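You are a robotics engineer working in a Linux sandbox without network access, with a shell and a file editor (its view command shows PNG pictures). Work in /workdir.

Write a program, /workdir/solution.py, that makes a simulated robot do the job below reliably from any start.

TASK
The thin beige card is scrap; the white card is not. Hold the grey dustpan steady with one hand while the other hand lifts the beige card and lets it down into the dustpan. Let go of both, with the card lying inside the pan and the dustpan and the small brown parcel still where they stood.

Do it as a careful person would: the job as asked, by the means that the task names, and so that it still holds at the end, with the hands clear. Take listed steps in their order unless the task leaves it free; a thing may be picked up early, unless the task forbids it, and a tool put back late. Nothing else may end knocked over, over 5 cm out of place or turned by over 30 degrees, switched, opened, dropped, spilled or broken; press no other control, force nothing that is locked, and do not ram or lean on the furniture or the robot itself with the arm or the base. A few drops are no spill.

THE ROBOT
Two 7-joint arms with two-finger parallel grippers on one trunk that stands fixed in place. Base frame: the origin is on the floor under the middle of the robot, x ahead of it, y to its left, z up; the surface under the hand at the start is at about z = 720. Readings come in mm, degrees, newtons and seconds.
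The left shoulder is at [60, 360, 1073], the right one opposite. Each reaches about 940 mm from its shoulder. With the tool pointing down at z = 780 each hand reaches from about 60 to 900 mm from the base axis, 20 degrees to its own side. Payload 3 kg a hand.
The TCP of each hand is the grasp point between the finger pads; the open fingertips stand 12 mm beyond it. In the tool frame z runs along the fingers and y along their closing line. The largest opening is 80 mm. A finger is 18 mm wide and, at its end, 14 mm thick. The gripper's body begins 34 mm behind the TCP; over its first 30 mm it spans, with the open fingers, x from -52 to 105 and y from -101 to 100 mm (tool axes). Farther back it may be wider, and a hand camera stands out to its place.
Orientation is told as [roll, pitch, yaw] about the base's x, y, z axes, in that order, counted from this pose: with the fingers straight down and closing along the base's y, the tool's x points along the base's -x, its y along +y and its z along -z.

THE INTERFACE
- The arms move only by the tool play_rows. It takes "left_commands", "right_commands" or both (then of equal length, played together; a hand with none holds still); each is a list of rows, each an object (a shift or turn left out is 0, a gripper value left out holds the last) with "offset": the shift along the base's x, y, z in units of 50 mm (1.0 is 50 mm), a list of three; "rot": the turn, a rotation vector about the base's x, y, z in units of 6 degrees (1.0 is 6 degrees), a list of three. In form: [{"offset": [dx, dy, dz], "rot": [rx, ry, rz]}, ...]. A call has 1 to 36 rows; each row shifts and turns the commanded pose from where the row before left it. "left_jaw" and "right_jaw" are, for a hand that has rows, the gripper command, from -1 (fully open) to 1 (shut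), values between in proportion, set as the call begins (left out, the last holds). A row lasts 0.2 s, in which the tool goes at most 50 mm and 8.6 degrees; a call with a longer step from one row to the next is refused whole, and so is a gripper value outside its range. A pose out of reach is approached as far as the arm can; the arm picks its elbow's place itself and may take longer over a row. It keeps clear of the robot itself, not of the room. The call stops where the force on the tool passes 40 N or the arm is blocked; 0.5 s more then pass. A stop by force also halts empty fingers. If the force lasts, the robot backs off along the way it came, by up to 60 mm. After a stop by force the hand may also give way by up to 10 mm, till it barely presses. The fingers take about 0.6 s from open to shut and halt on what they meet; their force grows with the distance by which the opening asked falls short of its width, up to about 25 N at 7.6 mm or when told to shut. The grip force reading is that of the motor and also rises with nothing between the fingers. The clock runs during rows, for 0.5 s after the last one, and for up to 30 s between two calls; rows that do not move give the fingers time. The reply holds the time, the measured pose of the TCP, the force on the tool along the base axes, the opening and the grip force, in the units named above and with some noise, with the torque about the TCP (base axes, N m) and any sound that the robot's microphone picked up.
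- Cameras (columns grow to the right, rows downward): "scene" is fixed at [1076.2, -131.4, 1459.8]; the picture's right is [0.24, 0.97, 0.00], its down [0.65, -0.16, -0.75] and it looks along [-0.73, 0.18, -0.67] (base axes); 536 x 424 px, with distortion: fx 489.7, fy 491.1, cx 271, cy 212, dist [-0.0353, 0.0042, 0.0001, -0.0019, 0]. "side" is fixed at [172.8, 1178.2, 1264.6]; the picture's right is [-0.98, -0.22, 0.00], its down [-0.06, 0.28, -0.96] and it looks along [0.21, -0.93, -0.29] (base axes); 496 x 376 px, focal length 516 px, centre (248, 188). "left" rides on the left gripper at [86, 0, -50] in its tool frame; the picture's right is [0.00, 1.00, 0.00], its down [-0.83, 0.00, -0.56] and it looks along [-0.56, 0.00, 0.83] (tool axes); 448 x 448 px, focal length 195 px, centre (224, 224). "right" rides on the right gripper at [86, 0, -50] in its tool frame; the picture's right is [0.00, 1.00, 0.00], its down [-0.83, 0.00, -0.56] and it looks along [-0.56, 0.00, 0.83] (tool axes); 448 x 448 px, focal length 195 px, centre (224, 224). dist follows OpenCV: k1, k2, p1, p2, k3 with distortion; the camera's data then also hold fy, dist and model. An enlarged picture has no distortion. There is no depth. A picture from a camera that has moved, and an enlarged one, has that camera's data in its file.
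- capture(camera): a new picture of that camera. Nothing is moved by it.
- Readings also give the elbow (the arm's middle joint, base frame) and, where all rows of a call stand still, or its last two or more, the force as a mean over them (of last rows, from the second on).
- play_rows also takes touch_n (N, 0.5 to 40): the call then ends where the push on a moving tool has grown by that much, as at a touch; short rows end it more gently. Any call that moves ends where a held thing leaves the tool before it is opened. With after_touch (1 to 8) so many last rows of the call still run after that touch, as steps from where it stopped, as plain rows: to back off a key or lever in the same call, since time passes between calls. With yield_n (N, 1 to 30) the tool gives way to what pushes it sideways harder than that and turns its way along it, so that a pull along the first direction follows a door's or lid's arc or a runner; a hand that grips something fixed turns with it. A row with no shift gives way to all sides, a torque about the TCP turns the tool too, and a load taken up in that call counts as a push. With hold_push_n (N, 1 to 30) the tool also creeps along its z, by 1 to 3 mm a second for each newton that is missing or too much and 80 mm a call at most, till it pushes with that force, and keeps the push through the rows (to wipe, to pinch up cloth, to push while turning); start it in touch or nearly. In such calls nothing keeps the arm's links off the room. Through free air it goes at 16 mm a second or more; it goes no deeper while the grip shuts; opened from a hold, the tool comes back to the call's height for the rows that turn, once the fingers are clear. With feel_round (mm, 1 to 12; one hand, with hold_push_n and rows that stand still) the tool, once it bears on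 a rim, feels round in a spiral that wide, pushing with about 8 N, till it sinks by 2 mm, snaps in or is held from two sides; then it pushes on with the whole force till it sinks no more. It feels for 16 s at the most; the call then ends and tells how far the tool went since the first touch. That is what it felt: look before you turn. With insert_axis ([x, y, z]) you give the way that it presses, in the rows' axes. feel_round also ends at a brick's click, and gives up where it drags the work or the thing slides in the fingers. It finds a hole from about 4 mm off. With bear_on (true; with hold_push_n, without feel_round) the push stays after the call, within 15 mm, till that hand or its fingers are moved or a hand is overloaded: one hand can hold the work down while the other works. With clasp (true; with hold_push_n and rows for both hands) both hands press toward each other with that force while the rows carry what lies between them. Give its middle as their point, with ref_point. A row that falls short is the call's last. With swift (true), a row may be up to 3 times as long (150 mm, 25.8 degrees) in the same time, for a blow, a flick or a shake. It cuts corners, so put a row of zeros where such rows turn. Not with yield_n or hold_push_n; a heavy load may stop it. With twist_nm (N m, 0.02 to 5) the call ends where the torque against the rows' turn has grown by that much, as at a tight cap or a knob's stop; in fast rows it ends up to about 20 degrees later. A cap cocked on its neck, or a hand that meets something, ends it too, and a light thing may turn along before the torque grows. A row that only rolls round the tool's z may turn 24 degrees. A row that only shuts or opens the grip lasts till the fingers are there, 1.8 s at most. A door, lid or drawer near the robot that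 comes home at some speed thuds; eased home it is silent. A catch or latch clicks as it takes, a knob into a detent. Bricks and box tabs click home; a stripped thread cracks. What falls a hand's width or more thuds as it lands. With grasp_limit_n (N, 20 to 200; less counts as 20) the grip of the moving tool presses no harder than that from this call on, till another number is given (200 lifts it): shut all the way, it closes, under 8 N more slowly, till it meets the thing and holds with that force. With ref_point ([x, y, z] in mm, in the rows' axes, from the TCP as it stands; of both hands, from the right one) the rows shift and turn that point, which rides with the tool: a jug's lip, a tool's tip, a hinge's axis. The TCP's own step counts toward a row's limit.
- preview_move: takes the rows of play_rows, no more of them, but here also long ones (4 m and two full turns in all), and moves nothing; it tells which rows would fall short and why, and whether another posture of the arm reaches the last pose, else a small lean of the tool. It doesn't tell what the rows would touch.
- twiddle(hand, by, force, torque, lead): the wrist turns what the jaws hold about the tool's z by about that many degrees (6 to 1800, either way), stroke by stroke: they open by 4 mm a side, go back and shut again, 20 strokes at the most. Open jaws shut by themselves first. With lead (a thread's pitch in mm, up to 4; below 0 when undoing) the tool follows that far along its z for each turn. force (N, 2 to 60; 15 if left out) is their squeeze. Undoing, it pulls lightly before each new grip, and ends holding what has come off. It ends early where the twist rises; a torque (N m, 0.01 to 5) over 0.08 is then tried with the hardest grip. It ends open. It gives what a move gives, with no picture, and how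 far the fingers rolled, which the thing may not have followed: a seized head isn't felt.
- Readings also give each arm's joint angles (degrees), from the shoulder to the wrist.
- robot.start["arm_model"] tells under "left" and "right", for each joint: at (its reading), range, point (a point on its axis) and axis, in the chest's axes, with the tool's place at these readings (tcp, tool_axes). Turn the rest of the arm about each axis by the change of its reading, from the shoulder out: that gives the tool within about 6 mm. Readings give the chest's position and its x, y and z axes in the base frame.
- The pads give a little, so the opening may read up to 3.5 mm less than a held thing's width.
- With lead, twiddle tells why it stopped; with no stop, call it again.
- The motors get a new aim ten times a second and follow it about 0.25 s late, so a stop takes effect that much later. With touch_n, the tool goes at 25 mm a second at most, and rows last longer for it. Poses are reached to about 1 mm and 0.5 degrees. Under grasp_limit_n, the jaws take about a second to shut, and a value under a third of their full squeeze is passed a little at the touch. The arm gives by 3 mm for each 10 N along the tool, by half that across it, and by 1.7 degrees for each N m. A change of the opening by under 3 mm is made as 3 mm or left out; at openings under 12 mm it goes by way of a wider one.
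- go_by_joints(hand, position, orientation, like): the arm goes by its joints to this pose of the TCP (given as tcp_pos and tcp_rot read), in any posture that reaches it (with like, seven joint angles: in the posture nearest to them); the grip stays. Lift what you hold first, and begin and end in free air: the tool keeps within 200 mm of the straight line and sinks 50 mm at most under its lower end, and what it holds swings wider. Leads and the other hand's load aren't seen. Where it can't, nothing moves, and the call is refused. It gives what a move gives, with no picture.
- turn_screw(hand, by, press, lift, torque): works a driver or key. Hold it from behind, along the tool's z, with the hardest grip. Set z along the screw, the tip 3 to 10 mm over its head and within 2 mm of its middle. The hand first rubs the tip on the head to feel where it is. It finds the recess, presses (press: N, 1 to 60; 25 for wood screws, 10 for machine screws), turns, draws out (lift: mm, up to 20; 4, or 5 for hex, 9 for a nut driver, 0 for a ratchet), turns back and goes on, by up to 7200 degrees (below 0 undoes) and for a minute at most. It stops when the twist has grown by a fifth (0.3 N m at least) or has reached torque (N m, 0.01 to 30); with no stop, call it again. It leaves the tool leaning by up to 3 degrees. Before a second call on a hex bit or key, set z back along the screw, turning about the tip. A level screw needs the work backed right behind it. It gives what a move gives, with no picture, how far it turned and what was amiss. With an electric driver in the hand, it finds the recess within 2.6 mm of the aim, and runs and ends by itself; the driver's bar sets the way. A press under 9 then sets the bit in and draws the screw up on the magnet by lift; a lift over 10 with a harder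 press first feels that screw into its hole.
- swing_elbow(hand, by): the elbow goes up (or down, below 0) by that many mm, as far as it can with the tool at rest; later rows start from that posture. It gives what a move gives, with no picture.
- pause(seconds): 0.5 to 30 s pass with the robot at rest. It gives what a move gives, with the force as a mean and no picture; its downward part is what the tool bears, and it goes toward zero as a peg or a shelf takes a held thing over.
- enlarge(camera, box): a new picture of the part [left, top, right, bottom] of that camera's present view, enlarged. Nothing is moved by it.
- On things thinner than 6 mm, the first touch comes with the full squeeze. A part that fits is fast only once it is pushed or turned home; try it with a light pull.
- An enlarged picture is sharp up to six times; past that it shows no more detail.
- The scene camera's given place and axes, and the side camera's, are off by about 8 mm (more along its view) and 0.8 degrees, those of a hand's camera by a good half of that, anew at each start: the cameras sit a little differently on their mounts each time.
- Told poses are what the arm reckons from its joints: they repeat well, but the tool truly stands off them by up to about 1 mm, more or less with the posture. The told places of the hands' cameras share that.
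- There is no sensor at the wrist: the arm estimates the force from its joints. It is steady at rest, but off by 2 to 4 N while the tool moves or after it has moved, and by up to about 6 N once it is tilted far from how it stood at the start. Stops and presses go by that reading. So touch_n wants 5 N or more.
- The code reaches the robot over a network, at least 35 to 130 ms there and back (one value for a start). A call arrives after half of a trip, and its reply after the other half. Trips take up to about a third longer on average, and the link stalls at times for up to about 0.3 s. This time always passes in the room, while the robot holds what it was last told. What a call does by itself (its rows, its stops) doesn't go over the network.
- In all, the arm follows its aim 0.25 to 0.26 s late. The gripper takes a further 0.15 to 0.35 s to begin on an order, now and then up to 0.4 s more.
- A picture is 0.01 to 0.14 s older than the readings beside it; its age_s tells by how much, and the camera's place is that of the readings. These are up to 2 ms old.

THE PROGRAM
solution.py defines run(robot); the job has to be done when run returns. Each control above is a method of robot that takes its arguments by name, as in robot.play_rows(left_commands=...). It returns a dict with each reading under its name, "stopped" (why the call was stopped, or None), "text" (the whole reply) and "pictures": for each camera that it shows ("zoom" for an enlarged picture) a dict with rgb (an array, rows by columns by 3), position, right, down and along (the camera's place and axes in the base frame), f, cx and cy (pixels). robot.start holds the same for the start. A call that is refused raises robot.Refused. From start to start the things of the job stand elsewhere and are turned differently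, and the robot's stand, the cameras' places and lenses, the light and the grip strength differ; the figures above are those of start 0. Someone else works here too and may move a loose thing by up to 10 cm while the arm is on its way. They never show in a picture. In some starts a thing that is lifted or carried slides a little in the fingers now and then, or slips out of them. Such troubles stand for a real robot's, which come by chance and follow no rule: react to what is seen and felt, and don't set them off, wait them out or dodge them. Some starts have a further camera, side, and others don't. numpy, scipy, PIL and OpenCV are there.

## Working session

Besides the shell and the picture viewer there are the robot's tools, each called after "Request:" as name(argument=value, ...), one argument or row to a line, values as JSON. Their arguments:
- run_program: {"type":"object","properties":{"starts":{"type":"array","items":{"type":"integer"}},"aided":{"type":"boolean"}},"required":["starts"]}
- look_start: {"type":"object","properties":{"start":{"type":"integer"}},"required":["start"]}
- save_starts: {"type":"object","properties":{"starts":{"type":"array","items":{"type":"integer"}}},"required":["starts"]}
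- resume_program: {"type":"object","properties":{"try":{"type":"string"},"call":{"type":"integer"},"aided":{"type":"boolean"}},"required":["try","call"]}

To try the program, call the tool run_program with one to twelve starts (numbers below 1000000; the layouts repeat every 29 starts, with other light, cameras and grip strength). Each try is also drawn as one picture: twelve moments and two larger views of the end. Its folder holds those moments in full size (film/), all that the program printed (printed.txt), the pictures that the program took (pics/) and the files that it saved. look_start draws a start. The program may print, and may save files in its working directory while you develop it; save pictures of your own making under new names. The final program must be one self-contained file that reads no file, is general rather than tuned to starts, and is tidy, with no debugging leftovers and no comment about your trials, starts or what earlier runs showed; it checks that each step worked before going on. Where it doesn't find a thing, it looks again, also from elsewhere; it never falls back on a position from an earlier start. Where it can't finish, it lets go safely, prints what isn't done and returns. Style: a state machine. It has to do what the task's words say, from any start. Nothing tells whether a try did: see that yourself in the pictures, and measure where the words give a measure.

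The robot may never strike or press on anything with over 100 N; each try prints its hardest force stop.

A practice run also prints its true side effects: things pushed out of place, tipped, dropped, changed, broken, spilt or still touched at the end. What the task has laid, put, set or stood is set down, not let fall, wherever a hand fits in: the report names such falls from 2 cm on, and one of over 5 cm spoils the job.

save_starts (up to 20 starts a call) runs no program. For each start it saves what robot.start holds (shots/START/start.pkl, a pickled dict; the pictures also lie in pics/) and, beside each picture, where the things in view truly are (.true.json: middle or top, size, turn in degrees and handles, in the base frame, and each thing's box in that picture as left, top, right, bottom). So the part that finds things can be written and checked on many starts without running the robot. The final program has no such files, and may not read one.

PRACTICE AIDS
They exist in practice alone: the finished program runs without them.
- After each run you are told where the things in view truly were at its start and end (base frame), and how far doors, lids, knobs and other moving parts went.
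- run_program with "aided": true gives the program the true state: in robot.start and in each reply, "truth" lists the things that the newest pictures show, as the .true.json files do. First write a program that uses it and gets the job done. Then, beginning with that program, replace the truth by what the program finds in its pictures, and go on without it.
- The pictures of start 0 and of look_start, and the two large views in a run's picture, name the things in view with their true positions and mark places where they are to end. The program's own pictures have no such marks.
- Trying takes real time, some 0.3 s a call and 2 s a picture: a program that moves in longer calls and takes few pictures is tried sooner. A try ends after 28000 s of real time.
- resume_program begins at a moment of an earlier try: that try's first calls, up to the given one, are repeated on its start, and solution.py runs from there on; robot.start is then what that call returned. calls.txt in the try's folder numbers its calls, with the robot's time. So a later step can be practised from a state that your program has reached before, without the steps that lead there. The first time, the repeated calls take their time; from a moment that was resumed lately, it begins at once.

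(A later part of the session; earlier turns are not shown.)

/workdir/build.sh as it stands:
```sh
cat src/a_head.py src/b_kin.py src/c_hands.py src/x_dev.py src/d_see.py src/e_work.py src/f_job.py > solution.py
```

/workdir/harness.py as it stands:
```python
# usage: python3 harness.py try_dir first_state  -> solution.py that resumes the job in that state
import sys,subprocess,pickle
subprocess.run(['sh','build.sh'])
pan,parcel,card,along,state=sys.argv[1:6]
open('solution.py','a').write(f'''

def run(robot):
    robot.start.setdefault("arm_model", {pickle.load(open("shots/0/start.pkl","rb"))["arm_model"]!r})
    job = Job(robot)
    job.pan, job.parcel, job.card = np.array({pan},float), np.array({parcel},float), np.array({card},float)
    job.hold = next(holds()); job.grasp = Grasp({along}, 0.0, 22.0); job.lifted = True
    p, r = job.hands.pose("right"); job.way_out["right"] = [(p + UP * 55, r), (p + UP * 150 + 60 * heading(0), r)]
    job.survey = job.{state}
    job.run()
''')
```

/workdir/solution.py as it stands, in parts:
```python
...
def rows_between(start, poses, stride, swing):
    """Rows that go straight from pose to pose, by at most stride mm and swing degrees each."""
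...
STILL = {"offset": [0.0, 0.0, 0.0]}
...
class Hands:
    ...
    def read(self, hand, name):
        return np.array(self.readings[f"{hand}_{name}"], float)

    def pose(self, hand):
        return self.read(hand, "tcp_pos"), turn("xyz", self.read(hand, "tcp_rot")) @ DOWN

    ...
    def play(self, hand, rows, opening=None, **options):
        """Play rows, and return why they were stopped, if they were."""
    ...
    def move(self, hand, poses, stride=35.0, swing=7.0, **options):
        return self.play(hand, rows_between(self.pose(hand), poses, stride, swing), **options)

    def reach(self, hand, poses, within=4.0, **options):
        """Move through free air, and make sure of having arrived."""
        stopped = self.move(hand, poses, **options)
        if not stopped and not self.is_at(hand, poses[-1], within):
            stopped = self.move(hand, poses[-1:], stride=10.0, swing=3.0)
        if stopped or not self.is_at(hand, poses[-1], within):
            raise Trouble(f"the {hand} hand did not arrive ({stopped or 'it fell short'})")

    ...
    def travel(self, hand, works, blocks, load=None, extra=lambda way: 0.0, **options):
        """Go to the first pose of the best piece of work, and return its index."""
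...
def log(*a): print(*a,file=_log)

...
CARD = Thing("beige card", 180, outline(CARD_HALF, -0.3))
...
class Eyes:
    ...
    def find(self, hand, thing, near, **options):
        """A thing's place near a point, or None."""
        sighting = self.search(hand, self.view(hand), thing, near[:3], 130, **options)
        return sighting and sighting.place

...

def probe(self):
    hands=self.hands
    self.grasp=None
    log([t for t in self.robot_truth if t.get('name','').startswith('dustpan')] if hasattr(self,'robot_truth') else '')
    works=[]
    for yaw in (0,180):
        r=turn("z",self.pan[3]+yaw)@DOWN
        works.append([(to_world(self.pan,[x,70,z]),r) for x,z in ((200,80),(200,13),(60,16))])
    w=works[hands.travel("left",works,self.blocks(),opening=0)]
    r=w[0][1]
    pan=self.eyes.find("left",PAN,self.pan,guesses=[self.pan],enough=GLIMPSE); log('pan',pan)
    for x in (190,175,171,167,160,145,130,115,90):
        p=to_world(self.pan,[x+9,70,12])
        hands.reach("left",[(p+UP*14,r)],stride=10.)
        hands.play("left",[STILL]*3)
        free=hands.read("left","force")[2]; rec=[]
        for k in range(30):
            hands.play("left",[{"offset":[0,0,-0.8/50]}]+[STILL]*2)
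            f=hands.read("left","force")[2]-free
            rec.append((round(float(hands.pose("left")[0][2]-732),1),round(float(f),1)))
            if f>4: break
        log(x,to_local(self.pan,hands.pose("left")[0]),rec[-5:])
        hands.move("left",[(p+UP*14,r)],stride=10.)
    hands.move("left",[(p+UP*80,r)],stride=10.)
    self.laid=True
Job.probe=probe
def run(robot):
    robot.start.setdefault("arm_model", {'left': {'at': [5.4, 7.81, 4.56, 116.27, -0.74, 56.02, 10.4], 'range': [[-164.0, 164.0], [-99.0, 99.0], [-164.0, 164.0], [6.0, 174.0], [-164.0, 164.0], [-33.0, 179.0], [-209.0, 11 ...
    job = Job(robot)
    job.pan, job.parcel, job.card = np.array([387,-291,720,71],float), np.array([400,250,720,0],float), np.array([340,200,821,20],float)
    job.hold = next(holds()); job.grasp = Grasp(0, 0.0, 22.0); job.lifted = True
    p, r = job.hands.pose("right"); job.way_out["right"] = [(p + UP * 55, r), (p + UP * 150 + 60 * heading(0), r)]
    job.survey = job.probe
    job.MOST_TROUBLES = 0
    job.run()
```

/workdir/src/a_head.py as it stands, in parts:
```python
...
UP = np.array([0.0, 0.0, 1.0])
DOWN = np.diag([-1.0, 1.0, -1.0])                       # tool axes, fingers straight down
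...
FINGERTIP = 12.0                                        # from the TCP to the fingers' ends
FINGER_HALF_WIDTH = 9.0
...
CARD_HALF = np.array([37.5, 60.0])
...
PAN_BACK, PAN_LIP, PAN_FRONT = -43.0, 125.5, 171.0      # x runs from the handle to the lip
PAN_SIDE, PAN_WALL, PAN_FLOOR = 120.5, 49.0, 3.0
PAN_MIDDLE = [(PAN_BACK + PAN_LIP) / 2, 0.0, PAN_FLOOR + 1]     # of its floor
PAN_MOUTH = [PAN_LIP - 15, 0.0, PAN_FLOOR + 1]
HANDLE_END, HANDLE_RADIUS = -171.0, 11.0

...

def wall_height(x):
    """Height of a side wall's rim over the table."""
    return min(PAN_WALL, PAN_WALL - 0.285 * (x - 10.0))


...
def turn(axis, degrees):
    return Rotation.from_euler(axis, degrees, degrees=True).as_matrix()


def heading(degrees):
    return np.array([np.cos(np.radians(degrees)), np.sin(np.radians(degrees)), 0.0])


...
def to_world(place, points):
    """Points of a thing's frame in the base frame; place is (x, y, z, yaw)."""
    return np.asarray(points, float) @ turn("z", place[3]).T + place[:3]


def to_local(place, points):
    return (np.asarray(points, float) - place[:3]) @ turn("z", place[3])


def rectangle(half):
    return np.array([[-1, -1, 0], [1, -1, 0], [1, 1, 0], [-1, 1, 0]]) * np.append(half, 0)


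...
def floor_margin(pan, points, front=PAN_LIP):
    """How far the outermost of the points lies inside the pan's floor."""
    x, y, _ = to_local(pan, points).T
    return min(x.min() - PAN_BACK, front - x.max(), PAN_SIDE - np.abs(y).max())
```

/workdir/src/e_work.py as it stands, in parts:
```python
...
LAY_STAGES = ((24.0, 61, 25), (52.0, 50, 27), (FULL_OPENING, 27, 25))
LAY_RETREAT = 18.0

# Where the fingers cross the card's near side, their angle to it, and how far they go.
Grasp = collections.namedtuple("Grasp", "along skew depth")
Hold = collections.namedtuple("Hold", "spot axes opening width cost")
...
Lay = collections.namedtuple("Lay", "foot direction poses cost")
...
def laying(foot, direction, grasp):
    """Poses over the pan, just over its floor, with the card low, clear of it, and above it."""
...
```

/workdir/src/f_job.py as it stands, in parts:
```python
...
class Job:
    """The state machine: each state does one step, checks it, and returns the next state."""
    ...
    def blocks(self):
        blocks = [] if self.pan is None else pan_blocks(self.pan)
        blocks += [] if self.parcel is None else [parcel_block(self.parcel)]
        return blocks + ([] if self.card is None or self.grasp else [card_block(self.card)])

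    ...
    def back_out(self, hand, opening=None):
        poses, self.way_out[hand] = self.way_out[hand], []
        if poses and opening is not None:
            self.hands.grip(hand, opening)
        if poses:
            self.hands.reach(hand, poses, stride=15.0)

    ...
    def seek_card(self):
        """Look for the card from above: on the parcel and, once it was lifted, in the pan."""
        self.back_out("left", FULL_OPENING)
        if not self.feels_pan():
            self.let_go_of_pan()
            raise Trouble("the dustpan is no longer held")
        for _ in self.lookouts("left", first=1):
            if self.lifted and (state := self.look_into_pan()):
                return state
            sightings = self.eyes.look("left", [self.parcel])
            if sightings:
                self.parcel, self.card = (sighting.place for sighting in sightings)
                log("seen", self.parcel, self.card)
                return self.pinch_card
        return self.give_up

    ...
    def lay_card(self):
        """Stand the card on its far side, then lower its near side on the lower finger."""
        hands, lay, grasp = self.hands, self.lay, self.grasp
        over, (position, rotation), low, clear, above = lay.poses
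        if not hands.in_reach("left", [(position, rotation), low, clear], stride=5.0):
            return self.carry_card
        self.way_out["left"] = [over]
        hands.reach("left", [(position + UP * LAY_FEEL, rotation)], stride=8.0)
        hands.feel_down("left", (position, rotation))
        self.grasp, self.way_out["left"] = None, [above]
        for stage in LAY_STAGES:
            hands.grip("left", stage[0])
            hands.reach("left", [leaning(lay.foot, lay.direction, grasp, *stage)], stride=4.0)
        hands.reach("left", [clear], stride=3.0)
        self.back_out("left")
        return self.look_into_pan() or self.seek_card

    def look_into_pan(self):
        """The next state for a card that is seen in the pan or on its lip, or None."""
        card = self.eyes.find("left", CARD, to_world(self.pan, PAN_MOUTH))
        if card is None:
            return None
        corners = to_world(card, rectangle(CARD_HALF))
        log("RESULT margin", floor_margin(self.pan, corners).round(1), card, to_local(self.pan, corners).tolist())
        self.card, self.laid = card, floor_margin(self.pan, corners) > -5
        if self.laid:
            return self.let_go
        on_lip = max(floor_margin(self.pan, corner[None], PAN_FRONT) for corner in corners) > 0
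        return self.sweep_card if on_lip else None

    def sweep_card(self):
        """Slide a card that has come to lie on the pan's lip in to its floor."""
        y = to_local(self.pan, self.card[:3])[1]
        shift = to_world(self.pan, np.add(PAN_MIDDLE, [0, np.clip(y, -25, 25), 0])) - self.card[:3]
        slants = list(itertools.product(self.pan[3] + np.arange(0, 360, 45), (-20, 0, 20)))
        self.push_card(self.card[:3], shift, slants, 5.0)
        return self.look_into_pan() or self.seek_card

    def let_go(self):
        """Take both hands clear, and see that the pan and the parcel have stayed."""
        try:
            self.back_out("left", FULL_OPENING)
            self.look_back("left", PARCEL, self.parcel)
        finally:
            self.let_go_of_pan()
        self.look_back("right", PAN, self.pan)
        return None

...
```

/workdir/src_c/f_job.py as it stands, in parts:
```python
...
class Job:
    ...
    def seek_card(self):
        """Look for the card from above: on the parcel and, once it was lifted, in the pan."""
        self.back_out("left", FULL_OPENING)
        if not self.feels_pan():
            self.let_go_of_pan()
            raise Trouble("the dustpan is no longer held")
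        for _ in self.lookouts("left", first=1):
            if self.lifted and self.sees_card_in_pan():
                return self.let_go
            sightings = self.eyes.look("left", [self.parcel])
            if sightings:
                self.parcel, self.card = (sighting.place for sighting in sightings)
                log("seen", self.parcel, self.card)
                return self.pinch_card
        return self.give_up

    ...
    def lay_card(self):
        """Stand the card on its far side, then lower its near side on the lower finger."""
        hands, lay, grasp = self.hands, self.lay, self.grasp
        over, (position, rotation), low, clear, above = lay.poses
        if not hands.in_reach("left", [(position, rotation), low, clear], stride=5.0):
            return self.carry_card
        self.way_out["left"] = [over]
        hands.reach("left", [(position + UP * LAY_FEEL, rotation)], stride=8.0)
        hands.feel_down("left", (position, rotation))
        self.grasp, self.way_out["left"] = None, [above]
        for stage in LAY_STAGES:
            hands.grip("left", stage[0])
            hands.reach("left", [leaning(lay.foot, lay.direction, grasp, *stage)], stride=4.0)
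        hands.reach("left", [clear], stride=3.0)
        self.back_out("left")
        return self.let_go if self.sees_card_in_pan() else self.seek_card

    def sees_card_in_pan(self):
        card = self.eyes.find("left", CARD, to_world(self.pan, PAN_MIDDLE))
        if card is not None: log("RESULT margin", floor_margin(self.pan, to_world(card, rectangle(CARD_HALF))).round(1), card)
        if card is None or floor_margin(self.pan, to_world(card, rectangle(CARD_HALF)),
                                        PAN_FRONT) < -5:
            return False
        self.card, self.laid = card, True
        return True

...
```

```bash
cd /workdir && cp src_c/e_work.py src_c/f_job.py src/ && python3 - <<'EOF'
p='src/a_head.py'; s=open(p).read()
s=s.replace('''def wall_height(x):''','''def lip_height(x):
    """Height over the table of the ramp that leads up to the pan's lip."""
    return 0.175 * (PAN_FRONT - np.clip(x, PAN_LIP, PAN_FRONT))


def wall_height(x):''')
s=s.replace("PAN_MOUTH = [PAN_LIP - 15, 0.0, PAN_FLOOR + 1]\n","")
open(p,'w').write(s)

p='src/e_work.py'; s=open(p).read()
s=s.replace('''LAY_RETREAT = 18.0
''','''LAY_RETREAT = 18.0
SWEEP_OPENINGS = (56.0, 20.0, 0.0)      # the widest is used that still meets the card's edge
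SWEEP_LEAN = 4.0                        # puts the fingertips' leading edges on the surface
''')
s+='''

def sweeping(card, pan, side):
    """The opening and the poses for two fingertips to push the card's edge over the pan's lip."""
    middle, edge = to_local(pan, card[:3]), to_local(pan, to_world(card, CARD.points))
    drift = np.clip((np.clip(middle[1], -30, 30) - middle[1]) / max(middle[0] - PAN_LIP, 40),
                    -0.6, 0.6)
    aside = np.abs(edge[:, 1] - middle[1] + drift * (edge[:, 0] - middle[0]))
    for opening in SWEEP_OPENINGS:
        first = edge[aside > opening / 2 - 4, 0].max() + 6
        if first > PAN_LIP + 25:
            break
    rotation = turn("z", pan[3]) @ turn("y", -SWEEP_LEAN) @ turn("z", side) @ DOWN
    back = turn("z", pan[3]) @ turn("y", -SWEEP_LEAN) @ [FINGER_HALF_WIDTH, 0, FINGERTIP]
    start, end = (to_world(pan, [x, middle[1] + drift * (middle[0] - x), lip_height(x)]) + back
                  for x in (first, PAN_LIP - 4))
    return opening, [(spot, rotation) for spot in (start + UP * 60, start, end, end + UP * 70)]
'''
open(p,'w').write(s)

p='src/f_job.py'; s=open(p).read()
old=s[s.index('    def sees_card_in_pan('):s.index('    def let_go(self)')]
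new='''    def look_into_pan(self):
        """The next state for a card that is seen in the pan or before it, or None."""
        for x in (PAN_MIDDLE[0], PAN_FRONT + 80):
            card = self.eyes.find("left", CARD, to_world(self.pan, [x, 0, 2.5]))
            if card is not None:
                margin = floor_margin(self.pan, to_world(card, rectangle(CARD_HALF)))
                log("RESULT margin", margin.round(1), card, to_local(self.pan, card[:3]), round(card[3] - self.pan[3]))
                self.card, self.laid = card, margin > -8
                return self.let_go if self.laid else self.sweep_card
        return None

    def sweep_card(self):
        """Push a card that has come to lie before the pan, or on its lip, in by its edge."""
        hands = self.hands
        openings, works = zip(*(sweeping(self.card, self.pan, side) for side in (0, 180)))
        over, (start, rotation), (end, _), _ = works[
            hands.travel("left", works, self.blocks(), opening=openings[0])]
        self.way_out["left"] = [over]
        hands.reach("left", [(start + UP * 3, rotation)], stride=5.0, touch_n=8.0)
        hands.play("left", [STILL] * 5, hold_push_n=5.0)
        log("landed", openings[0], to_local(self.pan, start), hands.pose("left")[0] - start, hands.read("left", "force"))
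        stopped = hands.play("left", rows_between((start, rotation), [(end, rotation)], 3.0, 1.0), hold_push_n=5.0)
        log("swept", stopped, hands.pose("left")[0] - end, hands.read("left", "force"))
        self.way_out["left"] = [(hands.pose("left")[0] + UP * 100, rotation)]
        self.back_out("left")
        return self.look_into_pan() or self.seek_card

'''
s=s.replace(old,new)
s=s.replace('''            if self.lifted and self.sees_card_in_pan():
                return self.let_go
''','''            if self.lifted and (state := self.look_into_pan()):
                return state
''')
s=s.replace("return self.let_go if self.sees_card_in_pan() else self.seek_card","return self.look_into_pan() or self.seek_card")
open(p,'w').write(s)
EOF
cat > droptest.py <<'EOF'
# usage: python3 droptest.py "[(x,y,z),...]"  -> dev solution that lays the card at a pan-frame spot (picked by a hash of the start)
import sys,subprocess
subprocess.run(['sh','build.sh'])
open('solution.py','a').write(f'''

SPOTS={sys.argv[1]}
def run(robot):
    global lays
    rng=np.random.default_rng(int(abs(robot.start["pictures"]["left"]["rgb"].astype(int).sum()))%100000)
    spot=SPOTS[rng.integers(len(SPOTS))]
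    costs=rng.uniform(0,15,24)
    log("TEST spot",spot)
    def lays(pan,grasp):
        for i,d in enumerate(pan[3]+np.arange(0,360,15.)):
            foot=to_world(pan,spot)+30*heading(d)
            foot[2]=720+lip_height(to_local(pan,foot)[0]-30)
            yield Lay(foot,d,laying(foot,d,grasp),costs[i])
    job=Job(robot); job.MOST_TROUBLES=2
    n=[0]; sweep=job.sweep_card
    def sweep_card():
        n[0]+=1
        return sweep() if n[0]<=4 else job.give_up
    job.sweep_card=sweep_card
    job.run()
''')
EOF
cat > sw.sh <<'EOF'
for d in "$@"; do echo "== $d"; grep -E "^(TEST|RESULT|landed|swept|TROUBLE)" $d/log.txt | cut -c1-170 | head -18; done
EOF
python3 droptest.py "[(250,0,0)]"
```

```text
(no output)
```

Request:
run_program(
  starts=[287,288],
)

```text
start 287: the program ran to its end; ended at 171 s after 100 calls; force stops 4, the hardest at 40 N; side effects: none; picture: runs/038_start287/film.png
truly, at the start (base frame, mm): dustpan middle [430.0, -335.0, 752.0], turned 80.0 degrees; contents card middle [400.0, 194.0, 820.0], turned -90.0 degrees; small parcel middle [450.0, 200.0, 770.0], turned -90.0 degrees; sponge middle [610.0, -60.0, 736.0]; polythene sleeve middle [660.0, 100.0, 720.0], its own corners [[561.0, 165.0, 720.0], [569.0, 25.0, 720.0], [759.0, 35.0, 720.0], [751.0, 175.0, 720.0]], 100% lying open; red-ink marker pen middle [635.0, 248.0, 730.0], turned 168.0 degrees; marker cap middle [687.0, 237.0, 731.0], turned 168.0 degrees
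truly, at the end (base frame, mm): dustpan middle [430.0, -335.0, 752.0], turned 81.0 degrees; contents card middle [468.0, -108.0, 720.0], turned -170.0 degrees; small parcel middle [450.0, 200.0, 770.0], turned -90.0 degrees; red-ink marker pen middle [635.0, 248.0, 730.0], turned 168.0 degrees; marker cap middle [687.0, 237.0, 731.0], turned 168.0 degrees; contents card middle [660.0, 350.0, 720.0], turned -104.0 degrees; polythene sleeve middle [660.0, 100.0, 720.0], its own corners [[561.0, 165.0, 720.0], [569.0, 25.0, 720.0], [759.0, 35.0, 720.0], [751.0, 175.0, 720.0]], 100% lying open
truly, parts that move: cushion machine switch turns from -10 (shut) to 10 (open) degrees: -10 at the start, -10 to -10 on the way, -10 at the end; sealer timer dial turns from 0 (shut) to 120 (open) degrees: 0 at the start, 0 to 0 on the way, 0 at the end
Not done: the beige card is not seen lying in the dustpan

start 288: the program ran to its end; ended at 166 s after 100 calls; force stops 4, the hardest at 40 N; side effects: none; picture: runs/038_start288/film.png
truly, at the start (base frame, mm): dustpan middle [374.0, -364.0, 752.0], turned 68.0 degrees; contents card middle [350.0, 244.0, 820.0], turned -90.0 degrees; sponge middle [560.0, -10.0, 736.0]; polythene sleeve middle [610.0, 150.0, 720.0], its own corners [[511.0, 215.0, 720.0], [519.0, 75.0, 720.0], [709.0, 85.0, 720.0], [701.0, 225.0, 720.0]], 100% lying open; cotton wick middle [835.0, -56.0, 783.0]; water pot middle [835.0, -46.0, 766.0], turned -90.0 degrees; sealer timer dial middle [865.0, 75.0, 754.0], turned to 0.0 degrees (shut 0.0, open 120.0); sealer arm middle [920.0, 222.0, 875.0], turned to -24.0 degrees (shut -24.0, open 0.0); marker cap middle [637.0, 287.0, 731.0], turned 168.0 degrees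; tape dispenser lever middle [880.0, -240.0, 888.0], turned to -0.0 degrees (shut 0.0, open 65.0); red-ink marker pen middle [585.0, 298.0, 730.0], turned 168.0 degrees; gummed tape dispenser middle [914.0, -111.0, 775.0], turned -90.0 degrees; small parcel middle [400.0, 250.0, 770.0], turned -90.0 degrees; heat sealer middle [854.0, 210.0, 767.0], turned -90.0 degrees
truly, at the end (base frame, mm): dustpan middle [373.0, -364.0, 752.0], turned 69.0 degrees; contents card middle [459.0, -141.0, 720.0], turned -1.0 degrees; small parcel middle [400.0, 250.0, 770.0], turned -90.0 degrees; red-ink marker pen middle [585.0, 298.0, 730.0], turned 168.0 degrees; marker cap middle [637.0, 287.0, 731.0], turned 168.0 degrees; polythene sleeve middle [610.0, 150.0, 720.0], its own corners [[511.0, 215.0, 720.0], [519.0, 75.0, 720.0], [709.0, 85.0, 720.0], [701.0, 225.0, 720.0]], 100% lying open; contents card middle [610.0, 400.0, 720.0], turned -104.0 degrees; sponge middle [560.0, -10.0, 736.0]
truly, parts that move: sealer timer dial turns from 0 (shut) to 120 (open) degrees: 0 at the start, 0 to 0 on the way, 0 at the end; sealer arm turns from -24 (shut) to 0 (open) degrees: -24 at the start, -24 to -24 on the way, -24 at the end; tape dispenser lever turns from 0 (shut) to 65 (open) degrees: -0 at the start, -0 to -0 on the way, -0 at the end; third bench drawer slides from 0 (shut) to 320 (open) mm: 0 at the start, 0 to 0 on the way, 0 at the end; second bench drawer slides from 0 (shut) to 320 (open) mm: 0 at the start, 0 to 0 on the way, 0 at the end
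Not done: the beige card is not seen lying in the dustpan
```

```bash
cd /workdir && sh sw.sh runs/038_*
```

```text
== runs/038_start287
TEST spot (250, 0, 0)
RESULT margin -185.7 [472.  -89.6 722.5 -70.1] [249.2  -1.4   2.5] -151
landed 56.0 [322.6  -1.4  12.6] [ 0.  -0.1  0.3] [1.1 2.5 4.8]
swept stopped in row 4 (left hand): the force on the tool passed its limit at 40 N (the readings are from after the stop); the commanded pose is now the measured one [ 29
RESULT margin -181.3 [469.6 -92.9 722.5 -71.4] [245.6   0.4   2.5] -152
landed 56.0 [318.3   0.4  12.6] [ 0.2 -0.   0.2] [3.1 0.1 6.7]
swept stopped in row 3 (left hand): the force on the tool passed its limit at 40 N (the readings are from after the stop); the commanded pose is now the measured one [ 30
RESULT margin -180.6 [469.5 -93.3 722.5 -71.8] [245.2   0.5   2.5] -153
landed 56.0 [317.6   0.5  12.6] [0.2 0.5 0.3] [ 0.9 -1.4  2.3]
swept stopped in row 3 (left hand): the force on the tool passed its limit at 40 N (the readings are from after the stop); the commanded pose is now the measured one [ 29
RESULT margin -180.5 [469.5 -93.4 722.5 -71.8] [245.1   0.4   2.5] -153
landed 56.0 [317.5   0.4  12.6] [-0.6 -0.1  0.1] [ 2.5 -0.3  5.4]
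swept stopped in row 10 (left hand): the force on the tool passed its limit at 40 N (the readings are from after the stop); the commanded pose is now the measured one [ 2
RESULT margin -159.7 [ 467.5 -108.   722.5  -80.4] [230.3   0.1   2.5] -161
== runs/038_start288
TEST spot (250, 0, 0)
RESULT margin -186.3 [ 463.6 -130.   722.5  -84.5] [251.1   1.6   2.5] -153
landed 56.0 [323.3   1.6  12.6] [1.8 0.5 0.1] [1.1 1.3 3.9]
swept stopped in row 4 (left hand): the force on the tool passed its limit at 40 N (the readings are from after the stop); the commanded pose is now the measured one [ 72
RESULT margin -188.3 [ 463.6 -127.9  722.5  -84.5] [253.1   2.3   2.5] -153
landed 56.0 [325.3   2.3  12.6] [1.2 0.3 0.2] [-0.6 -1.7  4.5]
swept stopped in row 6 (left hand): the force on the tool passed its limit at 40 N (the readings are from after the stop); the commanded pose is now the measured one [ 70
RESULT margin -183.4 [ 462.  -131.2  722.5  -86.4] [249.5   2.6   2.5] -155
landed 56.0 [320.6   2.6  12.6] [0.4 0.8 0.1] [-1.3  1.5  6. ]
swept stopped in row 8 (left hand): the force on the tool passed its limit at 40 N (the readings are from after the stop); the commanded pose is now the measured one [ 65
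RESULT margin -171.9 [ 458.8 -138.9  722.5   89.1] [241.1   2.7   2.5] 21
landed 56.0 [309.5   2.7  12.6] [-0.1  0.1  0.2] [-2.1  3.3  7.7]
swept stopped in row 4 (left hand): the force on the tool passed its limit at 40 N (the readings are from after the stop); the commanded pose is now the measured one [ 64
RESULT margin -171.1 [ 458.5 -139.3  722.5   88.7] [240.6   2.8   2.5] 20
```

```bash
cd /workdir && sed -n 50,66p runs/038_start287/calls.txt; python3 harness.py "[430,-335,720,80.5]" "[450,200,720,0]" "[472,-89.6,720.5,-70.1]" 0 probe && python3 - <<'EOF'
s=open('solution.py').read()
i=s.rindex('def run(robot):')
s=s[:i]+'''
def probe(self):
    hands=self.hands
    self.grasp=None
    for lean,lift in ((4,0.0),(4,0.4),(0,0.0),(20,0.2)):
        global SWEEP_LEAN
        SWEEP_LEAN=lean
        self.card=self.eyes.find("left",CARD,to_world(self.pan,[250,0,0.5]))
        log("card",to_local(self.pan,self.card[:3]),self.card[3]-self.pan[3],"lean",lean,"lift",lift)
        openings, works = zip(*(sweeping(self.card, self.pan, side) for side in (0, 180)))
        over, (start, rotation), (end, _), _ = works[hands.travel("left", works, self.blocks(), opening=openings[0])]
        d=-heading(self.pan[3])
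        start=start-12*d
        hands.reach("left", [(start + UP * 3, rotation)], stride=5.0)
        hands.play("left",[STILL]*3)
        free=hands.read("left","force")
        for k in range(16):
            hands.play("left",[{"offset":[0,0,-0.3/50]}]+[STILL]*2)
            if hands.read("left","force")[2]-free[2]>2.5: break
        log("down",k,hands.pose("left")[0]-start,hands.read("left","force")-free)
        if lift: hands.play("left",[{"offset":[0,0,(lift+0.5)/50]}]+[STILL]*2)
        rec=[]
        for k in range(14):
            st=hands.play("left",[{"offset":(d*1.0/50).tolist()}]*3+[STILL]*2)
            f=hands.read("left","force")-free; p=hands.pose("left")[0]-start
            rec.append(f"{p@d:.0f}:z{p[2]:.1f} f{f@d:.0f},{f[2]:.0f}"+("STOP" if st else ""))
            if st or np.linalg.norm(f)>20: break
        log(" | ".join(rec))
        hands.move("left",[(hands.pose("left")[0]+UP*100,rotation)],stride=10.)
    self.card=self.eyes.find("left",CARD,to_world(self.pan,[250,0,0.5]))
    log("card",to_local(self.pan,self.card[:3]),self.card[3]-self.pan[3])
    self.laid=True
Job.probe=probe
'''+s[i:].replace("    job.run()","    job.MOST_TROUBLES = 0\n    job.run()")
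open('solution.py','w').write(s)
EOF
```

```text
50 93.4 s play_rows
51 95.6 s play_rows
52 96.8 s play_rows
53 98.9 s play_rows
54 99.9 s play_rows
55 102.3 s play_rows
56 103.9 s play_rows
57 105.9 s play_rows
58 108.1 s play_rows
59 108.2 s capture
60 108.5 s capture
61 109.2 s preview_move
62 113.4 s play_rows
63 116.4 s play_rows
64 118.0 s play_rows
65 119.4 s play_rows
66 121.4 s play_rows
```

Request:
resume_program(
  try="038_start287",
  call=60,
)

```text
start 287: the program ran to its end; ended at 307 s after 131 calls; force stops 0; side effects: dustpan is still touched; picture: runs/039_start287/film.png
truly, at the start (base frame, mm): dustpan middle [430.0, -335.0, 752.0], turned 80.0 degrees; contents card middle [400.0, 194.0, 820.0], turned -90.0 degrees; small parcel middle [450.0, 200.0, 770.0], turned -90.0 degrees; sponge middle [610.0, -60.0, 736.0]; polythene sleeve middle [660.0, 100.0, 720.0], its own corners [[561.0, 165.0, 720.0], [569.0, 25.0, 720.0], [759.0, 35.0, 720.0], [751.0, 175.0, 720.0]], 100% lying open; red-ink marker pen middle [635.0, 248.0, 730.0], turned 168.0 degrees; marker cap middle [687.0, 237.0, 731.0], turned 168.0 degrees
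truly, at the end (base frame, mm): dustpan middle [430.0, -335.0, 752.0], turned 81.0 degrees; contents card middle [470.0, -131.0, 721.0], turned 171.0 degrees; sponge middle [610.0, -60.0, 736.0]; polythene sleeve middle [660.0, 100.0, 720.0], its own corners [[561.0, 165.0, 720.0], [569.0, 25.0, 720.0], [759.0, 35.0, 720.0], [751.0, 175.0, 720.0]], 100% lying open; small parcel middle [450.0, 200.0, 770.0], turned -90.0 degrees; red-ink marker pen middle [635.0, 248.0, 730.0], turned 168.0 degrees; marker cap middle [687.0, 237.0, 731.0], turned 168.0 degrees; cotton wick middle [885.0, -106.0, 783.0]; water pot middle [885.0, -96.0, 766.0], turned -90.0 degrees
truly, parts that move: cushion machine switch turns from -10 (shut) to 10 (open) degrees: -10 at the start, -10 to -10 on the way, -10 at the end; sealer timer dial turns from 0 (shut) to 120 (open) degrees: 0 at the start, 0 to 0 on the way, 0 at the end
Done.
```

```bash
cd /workdir && grep -v "^way\|search" runs/039_start287/log.txt | head -20 | cut -c1-400
```

```text
STATE probe 108.5
card [246.8   3.8   0.5] -150.57333261947616 lean 4 lift 0.0
down 11 [-0.2  0.7  0.2] [1.1 0.4 2.6]
2:z0.4 f-3,4 | 6:z0.4 f-5,3 | 9:z0.3 f-2,2 | 11:z0.3 f-1,2 | 14:z0.4 f-3,2 | 19:z0.2 f-3,5 | 21:z0.4 f-4,2 | 24:z0.4 f-2,5 | 27:z0.3 f-2,3 | 30:z0.2 f-4,4 | 33:z0.2 f-1,5 | 36:z0.3 f-3,5 | 39:z0.0 f-5,2 | 43:z0.1 f-5,4
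card [236.8  -4.3   0.5] -162.20796479897507 lean 4 lift 0.4
down 8 [-0.4  0.1  0.4] [ 1.1 -1.5  3.5]
3:z1.5 f1,1 | 6:z1.5 f2,0 | 9:z1.4 f1,1 | 12:z1.6 f1,1 | 15:z1.6 f2,1 | 19:z1.3 f2,1 | 21:z1.2 f1,-0 | 24:z1.2 f2,-0 | 28:z1.2 f-2,3 | 31:z1.2 f-0,2 | 34:z1.4 f1,2 | 37:z1.4 f1,1 | 40:z1.3 f1,-1 | 43:z1.7 f-0,0
card [236.4  -3.8   0.5] -162.09644956772723 lean 0 lift 0.0
down 15 [-0.9 -0.5  0.5] [1.8 1.  1.4]
3:z0.1 f-2,4 | 6:z0.2 f-3,2 | 9:z0.2 f-0,2 | 13:z0.3 f-1,0 | 16:z0.3 f-2,2 | 18:z0.3 f-1,0 | 22:z0.3 f-2,1 | 25:z0.4 f-3,3 | 28:z0.3 f-2,4 | 31:z0.3 f-1,2 | 34:z0.4 f-1,3 | 37:z0.4 f-1,2 | 40:z0.2 f-0,1 | 43:z0.3 f-0,1
card [224.1  -5.9   0.5] -170.90084436231413 lean 20 lift 0.2
down 10 [0.4 0.8 0.4] [1.5 0.9 2.8]
2:z0.2 f-3,-1 | 6:z0.4 f-1,-0 | 8:z0.5 f-2,-2 | 11:z0.6 f-1,-2 | 14:z0.2 f-3,-2 | 17:z0.2 f-1,-3 | 20:z0.5 f-1,-1 | 23:z0.3 f-1,-2 | 27:z0.3 f-0,-3 | 30:z0.4 f-0,-2 | 33:z0.4 f-1,-2 | 36:z0.2 f-3,-1 | 39:z0.4 f-3,-2 | 42:z0.4 f-1,-1
card [204.9  -5.4   0.5] 0.7829482674650592
```

```bash
cd /workdir && python3 - <<'EOF'
p='src/e_work.py'; s=open(p).read()
s=s.replace("SWEEP_LEAN = 4.0 ","SWEEP_LEAN = 10.0")
old=s[s.index("    start, end = (to_world(pan, [x, middle"):]
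new='''    spots = [to_world(pan, [x, middle[1] + drift * (middle[0] - x), lip_height(x)]) + back
             for x in (first, min(first, PAN_FRONT), PAN_LIP - 4)]
    spots = [spots[0] + UP * 60, *spots, spots[-1] + UP * 70]
    return opening, [(spot, rotation) for spot in spots]
'''
s=s.replace(old,new); open(p,'w').write(s)
p='src/f_job.py'; s=open(p).read()
old=s[s.index("        over, (start, rotation), (end, _), _ = works["):s.index('''        self.way_out["left"] = [(hands.pose("left")[0] + UP * 100''')]
new='''        over, (start, rotation), *path, _ = works[
            hands.travel("left", works, self.blocks(), opening=openings[0])]
        self.way_out["left"] = [over]
        hands.reach("left", [(start + UP * 3, rotation)], stride=5.0, touch_n=8.0)
        hands.move("left", [(start - UP * 3, rotation)], stride=0.4, touch_n=5.0)
        log("landed", openings[0], to_local(self.pan, start), hands.pose("left")[0] - start, hands.read("left", "force"))
        stopped = hands.play("left", rows_between((start, rotation), path, 1.5, 1.0), touch_n=15.0)
        log("swept", stopped and stopped[:70], to_local(self.pan, hands.pose("left")[0]), hands.pose("left")[0] - path[-1][0], hands.read("left", "force"))
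'''
s=s.replace(old,new); open(p,'w').write(s)
s=open('harness.py').read()
s=s.replace("    job.run()\n","""    job.MOST_TROUBLES = 1
    n=[0]; sweep=job.sweep_card
    def sweep_card():
        n[0]+=1
        return sweep() if n[0]<=4 else job.give_up
    job.sweep_card=sweep_card
    job.run()
""").replace("job.grasp = Grasp({along}, 0.0, 22.0)","job.grasp = Grasp({along}, 0.0, 22.0) if {along} < 99 else None")
open('harness.py','w').write(s)
EOF
python3 harness.py "[430,-335,720,80.5]" "[450,200,720,0]" "[472,-89.6,720.5,-70.1]" 99 look_into_pan
```

```text
(no output)
```

Request:
resume_program(
  try="038_start287",
  call=60,
)

```text
start 287: the program ran to its end; ended at 255 s after 58 calls; force stops 0; side effects: none; picture: runs/040_start287/film.png
truly, at the start (base frame, mm): dustpan middle [430.0, -335.0, 752.0], turned 80.0 degrees; contents card middle [400.0, 194.0, 820.0], turned -90.0 degrees; small parcel middle [450.0, 200.0, 770.0], turned -90.0 degrees; sponge middle [610.0, -60.0, 736.0]; polythene sleeve middle [660.0, 100.0, 720.0], its own corners [[561.0, 165.0, 720.0], [569.0, 25.0, 720.0], [759.0, 35.0, 720.0], [751.0, 175.0, 720.0]], 100% lying open; red-ink marker pen middle [635.0, 248.0, 730.0], turned 168.0 degrees; marker cap middle [687.0, 237.0, 731.0], turned 168.0 degrees
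truly, at the end (base frame, mm): dustpan middle [438.0, -308.0, 755.0], turned 76.0 degrees; contents card middle [474.0, -197.0, 747.0], turned 166.0 degrees; small parcel middle [450.0, 200.0, 770.0], turned -90.0 degrees; red-ink marker pen middle [635.0, 248.0, 730.0], turned 168.0 degrees; marker cap middle [687.0, 237.0, 731.0], turned 168.0 degrees; contents card middle [660.0, 350.0, 720.0], turned -104.0 degrees; polythene sleeve middle [660.0, 100.0, 720.0], its own corners [[561.0, 165.0, 720.0], [569.0, 25.0, 720.0], [759.0, 35.0, 720.0], [751.0, 175.0, 720.0]], 100% lying open
truly, parts that move: sealer timer dial turns from 0 (shut) to 120 (open) degrees: 0 at the start, 0 to 0 on the way, 0 at the end; cushion machine switch turns from -10 (shut) to 10 (open) degrees: -10 at the start, -10 to -10 on the way, -10 at the end
Not done: the dustpan is not seen where it stood
```

```bash
cd /workdir && sh sw.sh runs/040_*
```

```text
== runs/040_start287
RESULT margin -183.4 [467.1 -91.  722.5 -70.1] [246.8   3.7   2.5] -151
landed 56.0 [318.9   3.7  13.4] [-0.3 -0.3  0.4] [1.5 0.5 2.3]
swept stopped in row 30 (left hand): the force on the tool changed by as muc [167.7  -0.5  15.9] [10.7 38.2 -5.4] [2.6 0.3 5.4]
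RESULT margin -117.5 [ 464.2 -133.   722.5   81.1] [204.9  -0.4   2.5] 1
landed 56.0 [255.7  -0.4  13.4] [0.3 0.6 0.4] [1.6 0.  1.6]
swept None [129.9  -3.   20. ] [ 2.8  1.1 -1.3] [ 2.8 -0.1  1.3]
RESULT margin -117.3 [ 464.5 -133.2  722.5   81. ] [204.7  -0.7   2.5] 0
landed 56.0 [255.5  -0.7  13.4] [ 0.1 -0.7  0.3] [0.2 0.2 0.6]
swept None [128.2  -4.1  19.9] [ 3.3 -0.6 -1.4] [1.7 2.8 1.7]
RESULT margin -116.7 [ 464.7 -133.7  722.5   80.9] [204.2  -1.    2.5] 0
landed 56.0 [254.9  -1.   13.4] [-0.3  0.2  0.4] [ 0.2 -2.9  0.8]
swept None [127.4  -4.8  20.7] [ 3.6 -1.4 -0.6] [ 3.7 -0.2  2.7]
RESULT margin -2.4 [ 504.9 -266.5  722.5   81. ] [ 79.9 -62.6   2.5] 0
```

View /workdir/runs/040_start287/film.png

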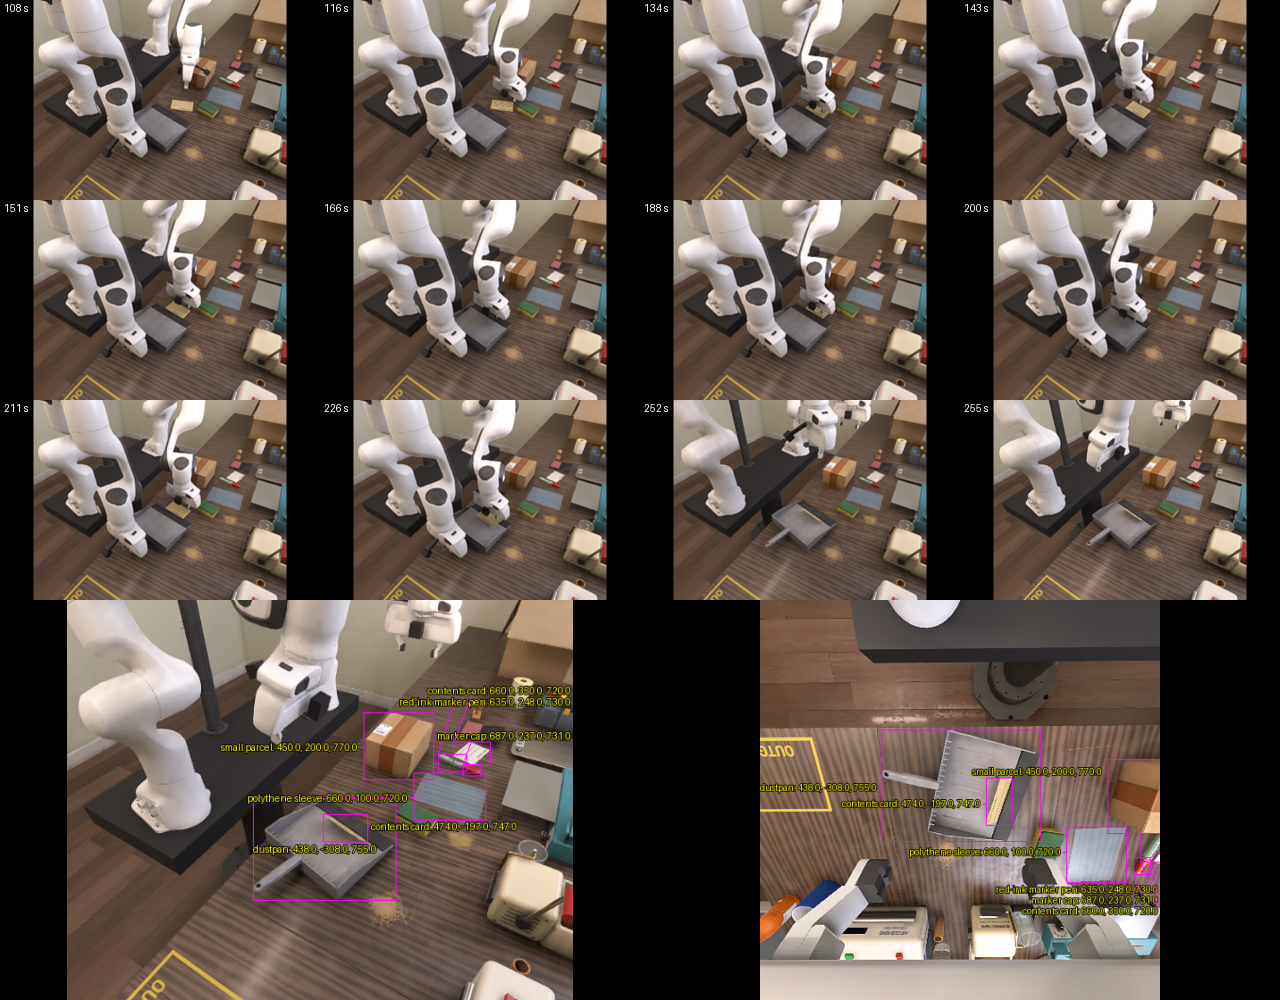

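```bash
cd /workdir && python3 - <<'EOF'
p='src/f_job.py'; s=open(p).read()
old=s[s.index('    def look_into_pan('):s.index('    def sweep_card(')]
new='''    def look_into_pan(self):
        """The next state for a card that is seen in the pan or partly up its ramp, or None."""
        card = self.eyes.find("left", CARD, to_world(self.pan, PAN_MOUTH))
        if card is None:
            return None
        corners = to_world(card, rectangle(CARD_HALF))
        log("RESULT margin", floor_margin(self.pan, corners).round(1), card, to_local(self.pan, card[:3]), round(card[3] - self.pan[3]), "lead", to_local(self.pan, corners)[:, 0].min().round())
        self.card, self.laid = card, floor_margin(self.pan, corners) > -8
        if self.laid:
            return self.let_go
        on_ramp = any(floor_margin(self.pan, [corner], PAN_FRONT - 12) > 0 for corner in corners)
        return self.sweep_card if on_ramp else None

'''
s=s.replace(old,new); open(p,'w').write(s)
p='src/a_head.py'; s=open(p).read()
s=s.replace('''HANDLE_END,''','''PAN_MOUTH = [PAN_LIP - 15, 0.0, PAN_FLOOR + 1]
HANDLE_END,''',1)
open(p,'w').write(s)
EOF
python3 droptest.py "[(110,-30,0),(140,20,0),(165,-40,0),(185,30,0),(195,-10,0)]"
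```

```text
(no output)
```

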